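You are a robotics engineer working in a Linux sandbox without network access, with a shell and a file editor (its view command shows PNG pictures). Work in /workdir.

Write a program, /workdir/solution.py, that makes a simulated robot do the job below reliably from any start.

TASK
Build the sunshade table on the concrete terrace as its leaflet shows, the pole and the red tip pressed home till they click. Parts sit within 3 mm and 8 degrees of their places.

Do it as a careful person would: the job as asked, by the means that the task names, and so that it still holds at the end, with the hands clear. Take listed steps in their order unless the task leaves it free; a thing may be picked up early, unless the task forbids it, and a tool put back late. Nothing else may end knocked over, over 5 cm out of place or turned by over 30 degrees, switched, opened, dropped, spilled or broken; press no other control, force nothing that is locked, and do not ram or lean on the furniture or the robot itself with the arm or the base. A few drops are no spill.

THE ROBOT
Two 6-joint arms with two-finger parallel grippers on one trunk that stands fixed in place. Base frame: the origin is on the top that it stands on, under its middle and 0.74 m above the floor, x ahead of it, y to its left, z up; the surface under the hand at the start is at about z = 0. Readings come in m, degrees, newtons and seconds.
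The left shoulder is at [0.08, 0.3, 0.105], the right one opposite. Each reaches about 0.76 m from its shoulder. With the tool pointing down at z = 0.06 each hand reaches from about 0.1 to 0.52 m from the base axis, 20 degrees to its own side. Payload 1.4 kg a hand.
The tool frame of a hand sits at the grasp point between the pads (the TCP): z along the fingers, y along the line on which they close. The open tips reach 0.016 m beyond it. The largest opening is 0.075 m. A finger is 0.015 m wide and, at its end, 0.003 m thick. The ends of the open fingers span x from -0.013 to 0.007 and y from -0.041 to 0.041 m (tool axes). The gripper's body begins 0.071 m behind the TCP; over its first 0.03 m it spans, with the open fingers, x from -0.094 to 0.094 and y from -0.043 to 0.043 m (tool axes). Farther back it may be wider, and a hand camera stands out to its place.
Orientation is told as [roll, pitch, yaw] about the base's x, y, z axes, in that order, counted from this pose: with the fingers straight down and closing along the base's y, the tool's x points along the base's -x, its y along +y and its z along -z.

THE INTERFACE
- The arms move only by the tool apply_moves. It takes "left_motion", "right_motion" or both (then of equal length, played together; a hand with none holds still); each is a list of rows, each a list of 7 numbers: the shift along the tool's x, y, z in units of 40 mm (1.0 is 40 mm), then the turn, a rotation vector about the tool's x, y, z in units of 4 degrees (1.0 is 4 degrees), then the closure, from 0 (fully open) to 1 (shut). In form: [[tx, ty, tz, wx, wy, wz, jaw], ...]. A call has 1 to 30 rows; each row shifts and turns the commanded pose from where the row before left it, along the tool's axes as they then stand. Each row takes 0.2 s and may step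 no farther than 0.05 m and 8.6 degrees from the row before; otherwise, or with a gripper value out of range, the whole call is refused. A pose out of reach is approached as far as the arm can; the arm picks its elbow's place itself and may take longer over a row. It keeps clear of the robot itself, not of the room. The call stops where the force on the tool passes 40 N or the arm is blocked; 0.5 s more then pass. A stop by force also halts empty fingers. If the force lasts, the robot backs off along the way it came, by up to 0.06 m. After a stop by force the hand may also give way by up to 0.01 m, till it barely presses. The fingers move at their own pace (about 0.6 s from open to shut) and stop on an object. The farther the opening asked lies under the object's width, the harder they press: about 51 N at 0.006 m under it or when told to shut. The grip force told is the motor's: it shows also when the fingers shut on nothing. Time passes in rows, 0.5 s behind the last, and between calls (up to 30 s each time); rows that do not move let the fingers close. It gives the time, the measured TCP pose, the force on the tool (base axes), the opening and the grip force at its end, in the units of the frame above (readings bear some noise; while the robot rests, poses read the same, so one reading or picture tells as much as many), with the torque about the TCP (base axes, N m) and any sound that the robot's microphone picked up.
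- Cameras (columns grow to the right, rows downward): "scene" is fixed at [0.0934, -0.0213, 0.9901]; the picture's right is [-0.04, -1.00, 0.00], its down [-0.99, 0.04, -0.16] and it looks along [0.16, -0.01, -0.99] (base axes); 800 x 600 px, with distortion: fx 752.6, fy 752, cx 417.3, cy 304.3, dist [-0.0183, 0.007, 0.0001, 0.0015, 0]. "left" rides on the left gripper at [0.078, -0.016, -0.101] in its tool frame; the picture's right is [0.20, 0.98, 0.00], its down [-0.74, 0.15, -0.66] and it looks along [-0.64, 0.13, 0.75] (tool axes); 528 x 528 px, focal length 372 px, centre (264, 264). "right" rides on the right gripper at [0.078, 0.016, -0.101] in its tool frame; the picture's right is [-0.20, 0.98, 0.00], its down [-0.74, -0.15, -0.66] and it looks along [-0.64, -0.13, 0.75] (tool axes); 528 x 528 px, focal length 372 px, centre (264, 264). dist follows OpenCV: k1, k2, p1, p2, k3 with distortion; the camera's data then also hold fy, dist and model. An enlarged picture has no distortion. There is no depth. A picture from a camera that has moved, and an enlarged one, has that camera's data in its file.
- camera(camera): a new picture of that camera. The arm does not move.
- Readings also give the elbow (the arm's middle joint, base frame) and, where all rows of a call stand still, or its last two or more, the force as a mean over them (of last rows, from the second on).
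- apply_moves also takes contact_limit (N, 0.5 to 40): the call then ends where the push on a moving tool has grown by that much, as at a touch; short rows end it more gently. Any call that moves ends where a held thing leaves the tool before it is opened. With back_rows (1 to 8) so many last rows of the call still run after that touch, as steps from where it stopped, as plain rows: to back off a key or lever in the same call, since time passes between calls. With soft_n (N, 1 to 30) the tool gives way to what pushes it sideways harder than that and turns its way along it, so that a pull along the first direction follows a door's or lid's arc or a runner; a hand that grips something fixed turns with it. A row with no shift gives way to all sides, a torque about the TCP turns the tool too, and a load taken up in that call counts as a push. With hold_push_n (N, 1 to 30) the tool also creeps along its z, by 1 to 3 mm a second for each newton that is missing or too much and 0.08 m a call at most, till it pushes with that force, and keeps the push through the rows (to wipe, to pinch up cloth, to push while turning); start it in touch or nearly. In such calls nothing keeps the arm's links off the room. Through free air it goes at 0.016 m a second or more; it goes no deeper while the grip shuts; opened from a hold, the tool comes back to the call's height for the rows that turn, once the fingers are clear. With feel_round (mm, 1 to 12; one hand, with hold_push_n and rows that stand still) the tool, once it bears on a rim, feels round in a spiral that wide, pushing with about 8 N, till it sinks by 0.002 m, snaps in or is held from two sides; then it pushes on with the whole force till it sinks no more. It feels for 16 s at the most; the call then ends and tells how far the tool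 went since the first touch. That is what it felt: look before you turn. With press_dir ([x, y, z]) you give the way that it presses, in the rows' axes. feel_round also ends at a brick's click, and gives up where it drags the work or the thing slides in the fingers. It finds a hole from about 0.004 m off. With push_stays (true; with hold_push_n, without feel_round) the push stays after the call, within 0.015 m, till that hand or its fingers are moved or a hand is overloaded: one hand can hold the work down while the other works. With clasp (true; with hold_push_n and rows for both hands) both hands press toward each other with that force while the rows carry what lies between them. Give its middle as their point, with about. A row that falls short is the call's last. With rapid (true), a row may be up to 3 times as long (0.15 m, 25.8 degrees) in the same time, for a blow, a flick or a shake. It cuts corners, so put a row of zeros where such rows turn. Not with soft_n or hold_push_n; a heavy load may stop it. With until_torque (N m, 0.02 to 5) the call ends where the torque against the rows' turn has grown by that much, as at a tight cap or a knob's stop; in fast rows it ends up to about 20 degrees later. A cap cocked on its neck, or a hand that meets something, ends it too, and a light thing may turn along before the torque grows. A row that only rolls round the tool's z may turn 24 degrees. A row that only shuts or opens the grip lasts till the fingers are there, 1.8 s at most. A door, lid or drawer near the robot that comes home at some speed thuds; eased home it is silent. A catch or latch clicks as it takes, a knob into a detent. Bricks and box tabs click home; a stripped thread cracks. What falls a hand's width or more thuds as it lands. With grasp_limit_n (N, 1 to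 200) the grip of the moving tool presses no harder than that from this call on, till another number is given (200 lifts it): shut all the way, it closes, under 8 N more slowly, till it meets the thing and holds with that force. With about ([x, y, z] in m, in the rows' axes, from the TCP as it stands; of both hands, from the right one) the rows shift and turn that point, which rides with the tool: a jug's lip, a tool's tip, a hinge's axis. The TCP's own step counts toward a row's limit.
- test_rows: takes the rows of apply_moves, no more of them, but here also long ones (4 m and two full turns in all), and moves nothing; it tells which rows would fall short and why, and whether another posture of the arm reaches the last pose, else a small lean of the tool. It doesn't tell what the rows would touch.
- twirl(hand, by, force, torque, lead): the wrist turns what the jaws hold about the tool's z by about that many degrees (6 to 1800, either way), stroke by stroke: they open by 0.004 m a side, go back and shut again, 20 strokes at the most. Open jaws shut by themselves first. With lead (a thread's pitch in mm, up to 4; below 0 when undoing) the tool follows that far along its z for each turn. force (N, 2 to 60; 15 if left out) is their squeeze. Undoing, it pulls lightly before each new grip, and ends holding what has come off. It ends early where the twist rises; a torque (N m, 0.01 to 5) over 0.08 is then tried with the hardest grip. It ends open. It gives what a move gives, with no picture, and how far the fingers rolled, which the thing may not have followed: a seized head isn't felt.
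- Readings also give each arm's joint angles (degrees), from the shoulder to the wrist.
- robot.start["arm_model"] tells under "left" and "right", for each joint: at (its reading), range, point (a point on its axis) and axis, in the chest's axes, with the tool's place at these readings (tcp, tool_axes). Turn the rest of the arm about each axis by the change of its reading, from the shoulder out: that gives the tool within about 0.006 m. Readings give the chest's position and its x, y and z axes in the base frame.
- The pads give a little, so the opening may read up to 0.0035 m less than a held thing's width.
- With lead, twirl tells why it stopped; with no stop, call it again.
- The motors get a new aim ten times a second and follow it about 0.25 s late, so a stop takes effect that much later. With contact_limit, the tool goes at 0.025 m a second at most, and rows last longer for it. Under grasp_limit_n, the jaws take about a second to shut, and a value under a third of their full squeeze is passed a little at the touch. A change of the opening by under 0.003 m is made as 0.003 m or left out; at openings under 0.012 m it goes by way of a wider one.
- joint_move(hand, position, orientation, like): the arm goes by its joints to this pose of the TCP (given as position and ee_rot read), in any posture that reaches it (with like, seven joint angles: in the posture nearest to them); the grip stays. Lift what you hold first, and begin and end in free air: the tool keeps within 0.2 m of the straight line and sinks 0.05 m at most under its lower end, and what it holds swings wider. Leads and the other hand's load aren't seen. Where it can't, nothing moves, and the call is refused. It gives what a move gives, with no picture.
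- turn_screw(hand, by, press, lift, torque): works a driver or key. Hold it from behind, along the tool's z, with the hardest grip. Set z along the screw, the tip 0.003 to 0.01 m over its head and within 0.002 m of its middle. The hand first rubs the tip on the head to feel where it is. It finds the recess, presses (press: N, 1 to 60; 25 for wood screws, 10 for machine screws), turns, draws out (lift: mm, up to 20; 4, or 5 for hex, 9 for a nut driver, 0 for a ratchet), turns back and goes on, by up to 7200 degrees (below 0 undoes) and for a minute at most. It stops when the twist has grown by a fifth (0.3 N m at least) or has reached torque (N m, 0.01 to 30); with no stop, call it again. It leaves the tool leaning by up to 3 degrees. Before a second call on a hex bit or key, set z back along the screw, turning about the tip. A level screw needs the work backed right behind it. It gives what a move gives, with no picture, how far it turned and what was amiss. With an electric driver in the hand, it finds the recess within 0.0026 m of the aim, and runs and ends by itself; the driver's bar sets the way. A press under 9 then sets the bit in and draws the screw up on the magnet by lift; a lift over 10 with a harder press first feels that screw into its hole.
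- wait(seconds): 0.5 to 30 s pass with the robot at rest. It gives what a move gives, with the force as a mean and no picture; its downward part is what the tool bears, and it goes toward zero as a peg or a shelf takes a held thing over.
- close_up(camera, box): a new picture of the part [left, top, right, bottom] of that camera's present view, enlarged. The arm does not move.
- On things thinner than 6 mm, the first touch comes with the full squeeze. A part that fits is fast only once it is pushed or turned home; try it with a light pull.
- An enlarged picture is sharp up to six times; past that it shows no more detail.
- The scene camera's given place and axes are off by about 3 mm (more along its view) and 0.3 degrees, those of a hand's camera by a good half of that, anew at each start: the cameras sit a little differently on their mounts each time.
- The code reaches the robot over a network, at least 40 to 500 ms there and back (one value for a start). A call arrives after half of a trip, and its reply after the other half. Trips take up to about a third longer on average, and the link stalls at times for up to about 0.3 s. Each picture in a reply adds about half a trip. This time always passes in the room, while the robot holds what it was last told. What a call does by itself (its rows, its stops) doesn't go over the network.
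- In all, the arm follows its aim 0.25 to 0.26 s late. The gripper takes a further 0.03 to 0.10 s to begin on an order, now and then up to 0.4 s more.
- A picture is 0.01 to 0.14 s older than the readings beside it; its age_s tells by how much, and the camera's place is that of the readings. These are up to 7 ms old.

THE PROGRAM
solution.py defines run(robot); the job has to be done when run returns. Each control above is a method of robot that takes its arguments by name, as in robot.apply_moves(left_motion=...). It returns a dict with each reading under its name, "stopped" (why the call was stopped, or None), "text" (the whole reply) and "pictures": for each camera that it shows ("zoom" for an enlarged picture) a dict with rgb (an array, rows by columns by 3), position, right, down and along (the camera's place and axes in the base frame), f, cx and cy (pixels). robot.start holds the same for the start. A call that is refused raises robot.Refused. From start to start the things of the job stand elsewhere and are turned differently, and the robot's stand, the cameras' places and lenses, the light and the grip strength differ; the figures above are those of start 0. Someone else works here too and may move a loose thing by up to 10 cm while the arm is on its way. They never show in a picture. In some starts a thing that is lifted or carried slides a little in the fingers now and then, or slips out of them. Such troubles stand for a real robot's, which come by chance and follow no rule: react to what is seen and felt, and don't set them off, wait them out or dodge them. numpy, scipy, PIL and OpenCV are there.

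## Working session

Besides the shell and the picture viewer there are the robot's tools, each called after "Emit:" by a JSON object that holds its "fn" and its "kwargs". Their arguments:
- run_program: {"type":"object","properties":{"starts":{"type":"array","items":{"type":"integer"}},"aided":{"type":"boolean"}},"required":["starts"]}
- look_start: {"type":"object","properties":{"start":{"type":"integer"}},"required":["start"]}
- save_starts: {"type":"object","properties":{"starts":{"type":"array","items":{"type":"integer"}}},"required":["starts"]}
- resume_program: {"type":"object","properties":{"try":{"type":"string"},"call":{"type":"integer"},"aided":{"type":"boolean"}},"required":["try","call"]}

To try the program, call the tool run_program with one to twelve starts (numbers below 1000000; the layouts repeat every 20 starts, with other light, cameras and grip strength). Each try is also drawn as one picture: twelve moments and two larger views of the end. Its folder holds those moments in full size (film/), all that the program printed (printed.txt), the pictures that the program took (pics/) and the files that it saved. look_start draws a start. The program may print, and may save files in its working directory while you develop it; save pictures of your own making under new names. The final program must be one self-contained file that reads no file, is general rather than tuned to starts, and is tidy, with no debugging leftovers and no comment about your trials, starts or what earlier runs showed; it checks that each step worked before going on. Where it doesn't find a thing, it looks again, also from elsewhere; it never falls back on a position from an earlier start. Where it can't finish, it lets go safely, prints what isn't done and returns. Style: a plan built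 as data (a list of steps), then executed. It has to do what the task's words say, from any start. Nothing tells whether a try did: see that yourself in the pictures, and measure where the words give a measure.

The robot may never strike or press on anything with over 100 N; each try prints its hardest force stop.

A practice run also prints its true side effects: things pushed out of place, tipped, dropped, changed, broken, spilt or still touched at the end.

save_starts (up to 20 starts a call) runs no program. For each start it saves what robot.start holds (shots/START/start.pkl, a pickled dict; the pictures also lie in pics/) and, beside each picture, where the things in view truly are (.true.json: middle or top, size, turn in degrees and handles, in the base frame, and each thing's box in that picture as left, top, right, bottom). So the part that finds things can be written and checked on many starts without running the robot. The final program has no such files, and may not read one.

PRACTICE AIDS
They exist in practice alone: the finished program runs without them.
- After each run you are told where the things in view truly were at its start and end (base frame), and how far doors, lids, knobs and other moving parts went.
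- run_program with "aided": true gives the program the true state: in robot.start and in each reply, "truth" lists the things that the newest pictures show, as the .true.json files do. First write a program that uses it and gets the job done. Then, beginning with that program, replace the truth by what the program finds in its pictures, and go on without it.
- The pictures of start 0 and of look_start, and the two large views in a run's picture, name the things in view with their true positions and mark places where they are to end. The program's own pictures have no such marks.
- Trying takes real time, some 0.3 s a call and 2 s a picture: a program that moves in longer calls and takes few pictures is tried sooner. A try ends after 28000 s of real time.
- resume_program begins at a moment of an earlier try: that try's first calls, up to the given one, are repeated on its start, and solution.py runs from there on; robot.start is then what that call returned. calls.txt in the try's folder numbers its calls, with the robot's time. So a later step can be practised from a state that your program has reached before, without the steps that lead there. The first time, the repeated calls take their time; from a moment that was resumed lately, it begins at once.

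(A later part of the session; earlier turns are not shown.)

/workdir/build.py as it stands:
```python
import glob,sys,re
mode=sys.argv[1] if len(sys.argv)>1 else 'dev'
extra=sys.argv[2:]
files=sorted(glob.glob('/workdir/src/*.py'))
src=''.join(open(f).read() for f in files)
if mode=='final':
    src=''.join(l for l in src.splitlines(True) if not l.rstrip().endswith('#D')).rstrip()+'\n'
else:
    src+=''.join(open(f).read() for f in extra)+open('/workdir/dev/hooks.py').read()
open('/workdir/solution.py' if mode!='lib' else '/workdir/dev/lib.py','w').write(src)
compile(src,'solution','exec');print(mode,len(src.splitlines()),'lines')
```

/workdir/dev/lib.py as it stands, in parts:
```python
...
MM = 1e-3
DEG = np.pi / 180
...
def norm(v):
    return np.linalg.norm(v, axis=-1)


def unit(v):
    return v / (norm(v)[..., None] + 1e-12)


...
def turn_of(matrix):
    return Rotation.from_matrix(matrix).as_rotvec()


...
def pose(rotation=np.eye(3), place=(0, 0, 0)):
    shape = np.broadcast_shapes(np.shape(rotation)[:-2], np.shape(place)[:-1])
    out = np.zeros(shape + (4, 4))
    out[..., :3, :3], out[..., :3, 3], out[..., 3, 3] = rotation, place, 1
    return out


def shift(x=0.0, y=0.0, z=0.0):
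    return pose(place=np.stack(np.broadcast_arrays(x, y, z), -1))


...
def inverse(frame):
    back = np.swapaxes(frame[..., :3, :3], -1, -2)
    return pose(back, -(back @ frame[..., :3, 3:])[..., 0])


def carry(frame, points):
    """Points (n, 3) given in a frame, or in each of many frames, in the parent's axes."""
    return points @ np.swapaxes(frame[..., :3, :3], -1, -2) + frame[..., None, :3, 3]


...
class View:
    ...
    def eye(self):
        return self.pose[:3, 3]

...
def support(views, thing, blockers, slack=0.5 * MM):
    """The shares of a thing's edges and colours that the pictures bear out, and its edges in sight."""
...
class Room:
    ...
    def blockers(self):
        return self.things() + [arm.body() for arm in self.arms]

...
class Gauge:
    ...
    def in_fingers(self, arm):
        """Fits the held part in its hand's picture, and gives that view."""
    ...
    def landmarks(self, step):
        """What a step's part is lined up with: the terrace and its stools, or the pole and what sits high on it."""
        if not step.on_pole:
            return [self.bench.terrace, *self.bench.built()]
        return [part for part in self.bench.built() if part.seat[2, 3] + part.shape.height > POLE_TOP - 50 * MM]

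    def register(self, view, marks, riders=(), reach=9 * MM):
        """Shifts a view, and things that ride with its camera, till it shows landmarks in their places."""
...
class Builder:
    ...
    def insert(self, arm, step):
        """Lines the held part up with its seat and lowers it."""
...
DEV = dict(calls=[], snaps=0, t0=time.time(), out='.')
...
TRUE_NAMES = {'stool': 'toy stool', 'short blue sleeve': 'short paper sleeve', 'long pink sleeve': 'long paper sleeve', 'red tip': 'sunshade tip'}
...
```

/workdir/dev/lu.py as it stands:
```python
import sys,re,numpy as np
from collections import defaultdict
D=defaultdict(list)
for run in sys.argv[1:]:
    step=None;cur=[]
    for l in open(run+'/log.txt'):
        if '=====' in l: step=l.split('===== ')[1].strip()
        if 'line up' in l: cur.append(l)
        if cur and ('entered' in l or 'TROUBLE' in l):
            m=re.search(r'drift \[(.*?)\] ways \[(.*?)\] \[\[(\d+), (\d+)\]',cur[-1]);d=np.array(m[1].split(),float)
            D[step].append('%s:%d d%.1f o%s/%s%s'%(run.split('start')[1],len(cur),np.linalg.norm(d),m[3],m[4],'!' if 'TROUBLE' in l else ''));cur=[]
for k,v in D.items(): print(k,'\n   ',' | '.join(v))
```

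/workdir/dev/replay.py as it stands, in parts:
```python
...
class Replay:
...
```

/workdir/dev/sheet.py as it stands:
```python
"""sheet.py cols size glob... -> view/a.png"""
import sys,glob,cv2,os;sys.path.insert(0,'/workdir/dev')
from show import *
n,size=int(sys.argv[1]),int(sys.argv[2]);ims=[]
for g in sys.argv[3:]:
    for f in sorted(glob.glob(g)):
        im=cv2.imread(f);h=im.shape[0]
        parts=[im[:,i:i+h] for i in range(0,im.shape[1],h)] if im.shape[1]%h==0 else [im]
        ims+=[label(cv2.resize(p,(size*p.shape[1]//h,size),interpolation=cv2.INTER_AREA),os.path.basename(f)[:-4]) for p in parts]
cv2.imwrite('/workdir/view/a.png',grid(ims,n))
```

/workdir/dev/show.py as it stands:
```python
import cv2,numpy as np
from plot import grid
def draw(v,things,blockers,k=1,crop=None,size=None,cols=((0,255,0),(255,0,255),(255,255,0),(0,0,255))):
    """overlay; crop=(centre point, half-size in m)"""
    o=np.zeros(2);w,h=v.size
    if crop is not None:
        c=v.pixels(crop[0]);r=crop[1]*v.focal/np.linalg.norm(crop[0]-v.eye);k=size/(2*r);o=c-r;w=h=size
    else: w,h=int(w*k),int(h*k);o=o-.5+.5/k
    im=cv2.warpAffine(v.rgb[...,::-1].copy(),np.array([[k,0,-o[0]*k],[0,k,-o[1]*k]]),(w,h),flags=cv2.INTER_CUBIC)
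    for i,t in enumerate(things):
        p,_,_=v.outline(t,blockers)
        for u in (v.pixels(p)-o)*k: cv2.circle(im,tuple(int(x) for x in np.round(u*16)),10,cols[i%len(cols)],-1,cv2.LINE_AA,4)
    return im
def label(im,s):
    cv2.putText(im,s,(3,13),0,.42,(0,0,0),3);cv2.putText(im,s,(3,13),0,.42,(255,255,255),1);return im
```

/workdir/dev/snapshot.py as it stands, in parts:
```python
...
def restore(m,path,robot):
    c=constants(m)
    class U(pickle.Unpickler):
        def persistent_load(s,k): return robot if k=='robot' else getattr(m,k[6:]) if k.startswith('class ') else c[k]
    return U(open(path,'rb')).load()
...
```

```bash
cd /workdir; cat > dev/t29.py <<'EOF'
"""in_fingers on snapshots against the true tilt"""
import sys,glob,os;sys.path.insert(0,'dev')
import lib,snapshot
from lib import *
from replay import Replay,End
lib.log=lambda *a:None;DEV['out']='view'
if not os.environ.get('SNAP'): lib.snap=lambda *a:None
only=os.environ.get('ONLY','red tip')
for run in sys.argv[1:]:
    rp=Replay(run)
    for f in sorted(glob.glob(run+'/state/*_in_fingers.pkl')):
        rp.i=i=int(os.path.basename(f)[:4]);DEV['calls'][:]=[(0,0,{})]*i
        b,(arm,)=snapshot.restore(lib,f,rp);p=arm.held
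        if only!='all' and p.name not in only: continue
        before=arm.in_hand;t0=np.arccos(p.pose[2,2])/DEG
        try: v=b.gauge.in_fingers(arm)
        except Trouble as e: print(f,e);continue
        tr=[t for t in rp.calls[rp.i-1][2]['truth'] if t['name']==TRUE_NAMES.get(p.name,p.name)]
        tr=min(tr,key=lambda t:norm(t['centre']-p.middle)) if tr else {'tilt':np.nan}
        d=inverse(shift(z=9*MM))@arm.in_hand@inverse(before)@shift(z=9*MM)
        e=unit(carry(inverse(p.pose),v.eye[None])[0])
        print(run[-7:],i,p.name,'prior %.1f fit %.1f true %.1f'%(t0,np.arccos(p.pose[2,2])/DEG,tr['tilt']),'change',d[:3,3]/MM,turn_of(d[:3,:3])/DEG,'eye z %.2f'%e[2],'sup %.2f'%support([v],p,b.room.blockers())[0])
EOF
python3 dev/t29.py runs/020_start1 runs/020_start11 runs/020_start9 runs/020_start4; cat /tmp/a.txt /tmp/b.txt | grep runs
```

```text
_start1 707 red tip prior 90.4 fit 91.6 true 90.0 change [-0.4  0.2 -0.5] [-0.1  1.3  0.1] eye z 0.09 sup 0.82
_start1 711 red tip prior 0.5 fit 4.0 true 7.0 change [-0.2  0.2  0.2] [-0.  -3.5  0.1] eye z 0.05 sup 0.83
_start1 821 red tip prior 89.4 fit 89.1 true 90.0 change [-0.1  0.2  0.2] [ 0.   0.2 -0.4] eye z 0.53 sup 0.88
_start1 824 red tip prior 90.1 fit 86.9 true 91.0 change [ 0.1  0.  -0.3] [-0.   3.   0.1] eye z 0.57 sup 0.80
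_start1 862 red tip prior 89.6 fit 89.5 true 90.0 change [-0.5  0.1 -0.8] [ 0.  -0.  -0.1] eye z 0.11 sup 0.86
_start1 868 red tip prior 0.6 fit 3.9 true 6.0 change [-0.2 -0.1  0. ] [-0.  -4.   0.1] eye z 0.06 sup 0.90
start11 847 red tip prior 90.2 fit 89.0 true 90.0 change [0.1 0.9 0.1] [-0.   1.1 -0.1] eye z 0.86 sup 0.82
start11 850 red tip prior 90.3 fit 90.2 true 91.0 change [-0.2  0.1  0.2] [-0.  -0.1 -0. ] eye z 0.86 sup 0.79
start11 889 red tip prior 90.0 fit 92.1 true 90.0 change [-0.4  0.9  0.2] [-0.1  2.1  0.1] eye z 0.09 sup 0.72
start11 892 red tip prior 0.6 fit 1.6 true 1.0 change [-0.1  0.   0.3] [-0.   0.8  0.1] eye z 0.08 sup 0.82
start11 990 red tip prior 0.1 fit 8.0 true 16.0 change [-0.3 -0.   0.3] [-0.1 -8.2  0.2] eye z 0.16 sup 0.80
_start9 843 red tip prior 90.0 fit 90.2 true 90.0 change [-0.8 -1.4  0.1] [ 0.   0.2 -0. ] eye z -0.40 sup 0.91
_start9 846 red tip prior 90.2 fit 90.3 true 90.0 change [-0.2 -0.   0.3] [ 0.  0. -0.] eye z -0.40 sup 0.92
runs/020_start1 962
runs/020_start11 1101
```

```bash
cd /workdir; rm -rf view/snap; SNAP=1 python3 dev/t29.py runs/020_start1 runs/020_start11 >/dev/null; ls view/snap; python3 dev/sheet.py 4 400 'view/snap/*'
```

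```text
0707_held_red_tip.jpg
0711_held_red_tip.jpg
0821_held_red_tip.jpg
0824_held_red_tip.jpg
0847_held_red_tip.jpg
0850_held_red_tip.jpg
0862_held_red_tip.jpg
0868_held_red_tip.jpg
0889_held_red_tip.jpg
0892_held_red_tip.jpg
0990_held_red_tip.jpg
```

View /workdir/view/a.png

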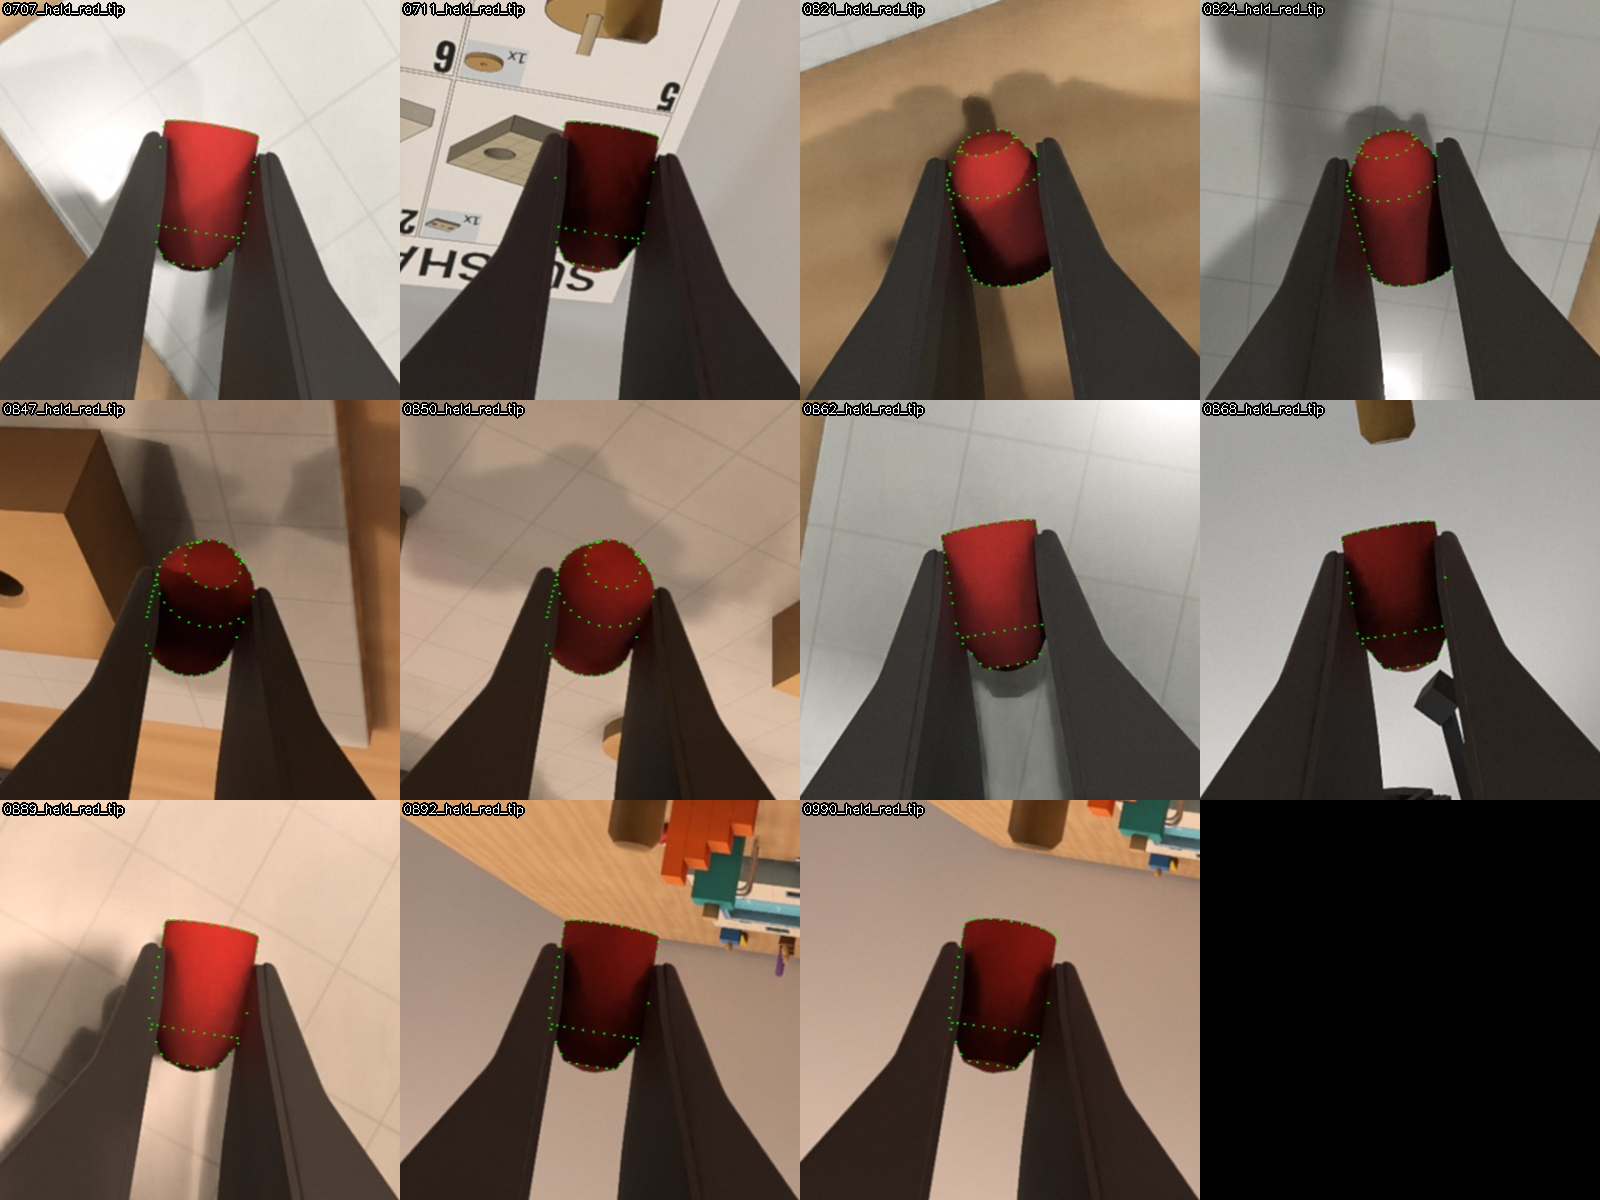

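```bash
cd /workdir; python3 dev/lu.py runs/020_start* | head -8; cat /tmp/a.txt /tmp/b.txt | grep runs; ps aux | grep snapshot | head
```

```text
stool into the left well 
    1:1 d0.6 o95/97 | 10:1 d1.5 o90/93 | 11:1 d2.0 o95/97 | 13:1 d0.8 o91/100 | 16:1 d1.6 o94/98 | 17:1 d1.5 o96/99 | 19:1 d2.7 o81/94 | 3:1 d1.1 o95/98 | 4:1 d1.6 o57/99 | 6:1 d1.4 o98/99 | 7:1 d1.4 o92/99 | 9:1 d0.7 o94/100
stool into the right well 
    1:1 d1.4 o81/95 | 10:1 d1.3 o62/99 | 11:1 d5.3 o85/52 | 13:1 d1.1 o89/99 | 16:1 d0.8 o82/97 | 17:1 d0.6 o95/91 | 19:1 d3.0 o74/93 | 3:1 d0.3 o100/96 | 4:1 d1.1 o91/98 | 6:1 d1.5 o100/99 | 7:1 d1.4 o92/94 | 9:1 d3.2 o87/97
pole into the terrace 
    1:1 d0.6 o79/97 | 10:1 d1.7 o62/97 | 11:2 d10.5 o56/25 | 13:1 d2.3 o81/98 | 16:1 d1.3 o89/97 | 17:4 d16.6 o69/13! | 17:1 d5.8 o66/51 | 3:1 d0.6 o74/95 | 4:1 d1.7 o73/95 | 6:1 d1.6 o87/90 | 7:1 d0.8 o81/92 | 9:1 d0.5 o76/100
short sleeve onto the pole 
    1:2 d0.9 o100/0 | 10:1 d2.3 o98/59 | 11:4 d1.6 o94/0! | 11:3 d2.0 o97/0 | 13:4 d2.6 o99/0 | 16:4 d1.5 o98/0 | 17:3 d1.6 o100/0 | 3:1 d0.8 o100/88 | 4:2 d1.7 o100/0 | 6:1 d1.4 o100/0! | 7:2 d1.7 o100/0 | 9:4 d2.3 o100/0! | 9:4 d1.3 o100/0! | 9:3 d2.3 o100/0
runs/020_start1 962
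runs/020_start9 989
runs/020_start11 1101
agent     5771  0.0  0.0   4320  2632 ?        S    01:38   0:00 grep snapshot
```

```bash
cd /workdir; ls runs/020_start11/state | grep line_up; cat > dev/t30.py <<'EOF'
"""own-view registration on line_up snapshots"""
import sys,glob,os;sys.path.insert(0,'dev')
import lib,snapshot
from lib import *
from replay import Replay,End
lib.log=lambda *a:None;DEV['out']='view';lib.snap=lambda *a:None
for run in sys.argv[1:]:
    rp=Replay(run)
    for f in sorted(glob.glob(run+'/state/*_line_up.pkl')):
        rp.i=i=int(os.path.basename(f)[:4]);DEV['calls'][:]=[(0,0,{})]*i
        b,(arm,step,path)=snapshot.restore(lib,f,rp);p=arm.held;g=b.gauge
        own=g.in_fingers(arm);marks=g.landmarks(step);p0=p.pose
        ok=g.register(own,marks,[p],4.5*MM)
        print(run[-7:],i,p.name,ok,(p.pose-p0)[:3,3]/MM,['%.2f %.2f %d'%support([own],m,b.room.blockers()) for m in marks])
EOF
python3 dev/t30.py runs/020_start11 runs/020_start9 runs/020_start1
```

```text
0113_line_up.pkl
0213_line_up.pkl
0318_line_up.pkl
0421_line_up.pkl
0448_line_up.pkl
0550_line_up.pkl
0629_line_up.pkl
0699_line_up.pkl
0762_line_up.pkl
0892_line_up.pkl
0990_line_up.pkl
start11 113 stool True [ 0.3 -1.2 -0.6] ['0.84 0.00 159']
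start11 213 stool True [ 0.3  0.4 -0.7] ['0.82 0.00 181', '0.00 0.00 0']
start11 318 bamboo pole True [ 0.1 -0.3  0.5] ['0.47 0.00 218', '0.00 0.00 0', '0.68 0.70 71']
start11 421 short blue sleeve False [0. 0. 0.] ['0.00 0.00 0']
start11 448 short blue sleeve False [0. 0. 0.] ['0.00 0.00 0']
start11 550 round table top False [0. 0. 0.] ['0.00 0.00 0']
start11 629 long pink sleeve True [-0.4 -0.5  0.1] ['0.83 0.76 65']
start11 699 large canopy False [0. 0. 0.] ['0.00 0.00 0', '0.00 0.00 0']
start11 762 small canopy True [-0.1 -0.6  0.6] ['1.00 0.83 5', '0.00 0.00 0', '0.47 0.95 124']
start11 892 red tip True [-0.6  0.1  0.1] ['0.79 0.97 25', '0.00 0.00 0', '0.00 0.00 0', '0.53 1.00 45']
start11 990 red tip True [-0.5  0.2  0.7] ['0.46 1.00 24', '0.00 0.00 0', '0.00 0.00 0', '0.77 1.00 20']
_start9 95 stool True [-0.1 -0.7 -0.5] ['0.99 0.00 160']
_start9 204 stool True [-0.2  0.8 -1.1] ['0.67 0.00 280', '0.00 0.00 0']
_start9 272 bamboo pole True [-0.1 -0.6  0.6] ['0.36 0.00 193', '0.00 0.00 0', '0.87 0.80 88']
_start9 341 short blue sleeve False [0. 0. 0.] ['0.00 0.86 0']
_start9 364 short blue sleeve False [0. 0. 0.] ['0.00 0.84 0']
_start9 423 short blue sleeve False [0. 0. 0.] ['0.00 0.62 0']
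_start9 531 round table top False [0. 0. 0.] ['0.00 0.00 0']
_start9 617 long pink sleeve True [ 0.4  0.5 -0.1] ['0.77 0.78 67']
_start9 695 large canopy False [0. 0. 0.] ['0.00 0.00 0', '0.00 0.00 0']
_start9 765 small canopy True [0.2 0.1 0.5] ['1.00 0.36 1', '0.00 0.00 0', '0.57 0.94 122']
_start9 893 red tip True [ 0.6  0.1 -0.1] ['0.60 0.86 24', '0.00 0.00 0', '0.00 0.00 0', '0.79 1.00 23']
_start1 98 stool True [-0.3 -0.5  0. ] ['0.91 0.00 221']
_start1 198 stool True [ 0.1 -0.2 -1.2] ['0.82 0.00 176', '0.00 0.00 0']
_start1 256 bamboo pole True [-0.  0. -0.] ['0.56 0.00 177', '0.28 0.80 38', '0.83 0.82 80']
_start1 328 short blue sleeve False [0. 0. 0.] ['0.00 0.75 0']
_start1 406 round table top True [0.2 0.1 0.6] ['1.00 0.73 83']
_start1 468 long pink sleeve True [-0.2 -0.1 -0.6] ['0.82 0.85 69']
_start1 534 large canopy False [0. 0. 0.] ['0.00 0.00 0', '1.00 0.62 3']
_start1 636 small canopy True [-0. -0. -0.] ['1.00 0.66 3', '0.00 0.00 0', '0.48 1.00 123']
_start1 711 red tip True [-0.  0. -0.] ['0.85 0.84 24', '0.00 0.00 0', '0.00 0.00 0', '0.80 1.00 18']
_start1 868 red tip True [-0. -0. -0.] ['0.69 0.75 24', '0.00 0.00 0', '0.00 0.00 0', '0.82 1.00 18']
```

```bash
cd /workdir; pkill -f dev/snapshot.py; (timeout 550 python3 dev/t20.py 0 2 5 6 8 12 14 15 17 18 > /tmp/a.txt 2>&1 &) ; timeout 550 python3 dev/t20.py 19 1 3 4 7 9 10 11 13 16 > /tmp/b.txt 2>&1; sleep 5; cat /tmp/a.txt /tmp/b.txt
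```

```text
0 l 1 t8 | /r 8 t4 VIA /r 4 t26 | l 4 t15 L20 | r 6 t52 d22 | l 4 t30 d0 | r 2 t30 d0 | r 1 t30 d0 | r 1 t23 d0 | /l 19 t38 L108 28s
2 l 1 t8 | r 0 t8 | l 5 t22 L40 | l 6 t45 d32 | r 3 t23 d-0 | r 3 t45 d-0 | r 1 t23 d-0 | r 1 t23 d-0 | /r 27 t18 VIA /r 19 t38 L109 43s
5 /r 10 t4 VIA /r 5 t49 | /r 5 t28 | l 5 t22 L39 | r 6 t52 d22 | l 4 t30 d0 | r 2 t30 d0 | r 1 t30 d0 | r 1 t23 d0 | /r 28 t18 VIA /r 20 t38 L112 47s
6 r 1 t7 | r 1 t8 | l 3 t15 L20 | r 7 t45 d32 | l 3 t22 d0 | l 3 t23 d0 | l 1 t23 d0 | r 1 t23 d0 | /l 29 t10 VIA /l 22 t30 L124 34s
8 l 1 t8 | r 1 t15 | l 3 t15 L20 | l 7 t23 d60 | l 3 t22 d0 | l 2 t30 d0 | l 1 t23 d0 | r 1 t30 d0 | /l 29 t0 VIA /l 19 t38 L109 31s
12 r 1 t8 | r 1 t8 | l 8 t30 L71 | /l 6 t30 d0 | r 3 t23 d0 | l 2 t38 d0 | r 1 t23 d0 | r 1 t23 d0 | /r 23 t30 L124 18s
14 r 1 t8 | r 1 t8 | l 8 t30 L71 | r 6 t52 d22 | r 3 t22 d-0 | r 2 t38 d-0 | r 1 t23 d-0 | r 1 t23 d-0 | /l 27 t0 VIA /l 21 t38 L120 31s
15 r 1 t15 | /l 11 t4 VIA /l 5 t41 | l 5 t22 L42 | l 6 t52 d22 | l 5 t30 d-0 | l 2 t30 d-0 | r 1 t30 d-0 | r 1 t23 d-0 | /l 24 t0 VIA /l 19 t38 L112 30s
19 /r 9 t19 VIA /r 3 t26 | /r 10 t28 VIA /r 2 t34 | l 8 t30 L71 | l 6 t45 d32 | r 3 t22 d-0 | r 2 t38 d-0 | r 1 t23 d-0 | r 1 t23 d-0 | /l 28 t10 VIA /l 21 t38 L120 50s
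1 l 1 t8 | /l 11 t4 VIA /l 5 t41 | l 5 t23 L46 | l 6 t52 d22 | l 5 t45 d14 | r 2 t30 d0 | r 1 t30 d0 | r 1 t23 d0 | /l 23 t30 L129 29s
3 /l 9 t19 VIA /l 2 t34 | r 1 t8 | l 4 t15 L20 | l 6 t52 d22 | l 5 t30 d32 | l 2 t23 d0 | r 1 t30 d0 | r 1 t23 d0 | /l 24 t0 VIA /l 19 t38 L109 31s
4 r 1 t15 | r 1 t8 | l 5 t22 L42 | l 6 t52 d22 | r 5 t30 d32 | l 2 t30 d0 | r 1 t30 d0 | r 1 t23 d0 | /l 24 t0 VIA /l 19 t38 L112 29s
7 r 1 t8 | r 1 t0 | l 3 t15 L20 | r 7 t45 d32 | l 3 t22 d0 | r 2 t30 d0 | l 1 t23 d0 | r 1 t23 d0 | /l 25 t12 VIA /l 18 t38 L108 37s
9 r 1 t15 | /r 9 t19 VIA /r 3 t26 | l 5 t22 L46 | r 6 t45 d32 | l 5 t45 d14 | l 2 t30 d-0 | r 1 t30 d-0 | r 1 t23 d-0 | /r 24 t8 VIA /r 19 t38 L108 34s
10 r 1 t8 | r 1 t30 | r 5 t22 L38 | r 6 t45 d32 | r 4 t23 d-0 | r 2 t23 d-0 | r 1 t23 d-0 | r 1 t23 d-0 | /r 32 t38 VIA /r 22 t30 L124 30s
11 r 1 t15 | /l 11 t11 VIA /l 2 t34 | l 4 t15 L20 | r 6 t52 d22 | l 4 t30 d-0 | l 2 t30 d-0 | r 1 t30 d-0 | l 1 t23 d-0 | /l 33 t12 VIA /l 19 t38 L108 34s
13 r 1 t8 | r 0 t8 | l 8 t30 L71 | l 6 t45 d32 | r 3 t22 d-0 | r 2 t30 d-0 | r 1 t23 d-0 | r 1 t23 d-0 | /l 23 t30 L126 16s
16 l 1 t15 | r 1 t8 | l 4 t15 L20 | r 6 t52 d22 | l 5 t45 d14 | l 2 t23 d0 | r 1 t30 d0 | r 1 t23 d0 | /l 24 t0 VIA /l 19 t38 L108 26s
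```

```bash
cd /workdir; sleep 45; tail -2 /tmp/a.txt; python3 build.py dev; df -h /workdir | tail -1; du -sh runs
```

```text
14 r 1 t8 | r 1 t8 | l 8 t30 L71 | r 6 t52 d22 | r 3 t22 d-0 | r 2 t38 d-0 | r 1 t23 d-0 | r 1 t23 d-0 | /l 27 t0 VIA /l 21 t38 L120 31s
15 r 1 t15 | /l 11 t4 VIA /l 5 t41 | l 5 t22 L42 | l 6 t52 d22 | l 5 t30 d-0 | l 2 t30 d-0 | r 1 t30 d-0 | r 1 t23 d-0 | /l 24 t0 VIA /l 19 t38 L112 30s
dev 2082 lines
/dev/vda        252G  5.2G   76G   7% /
3.6G	runs
```

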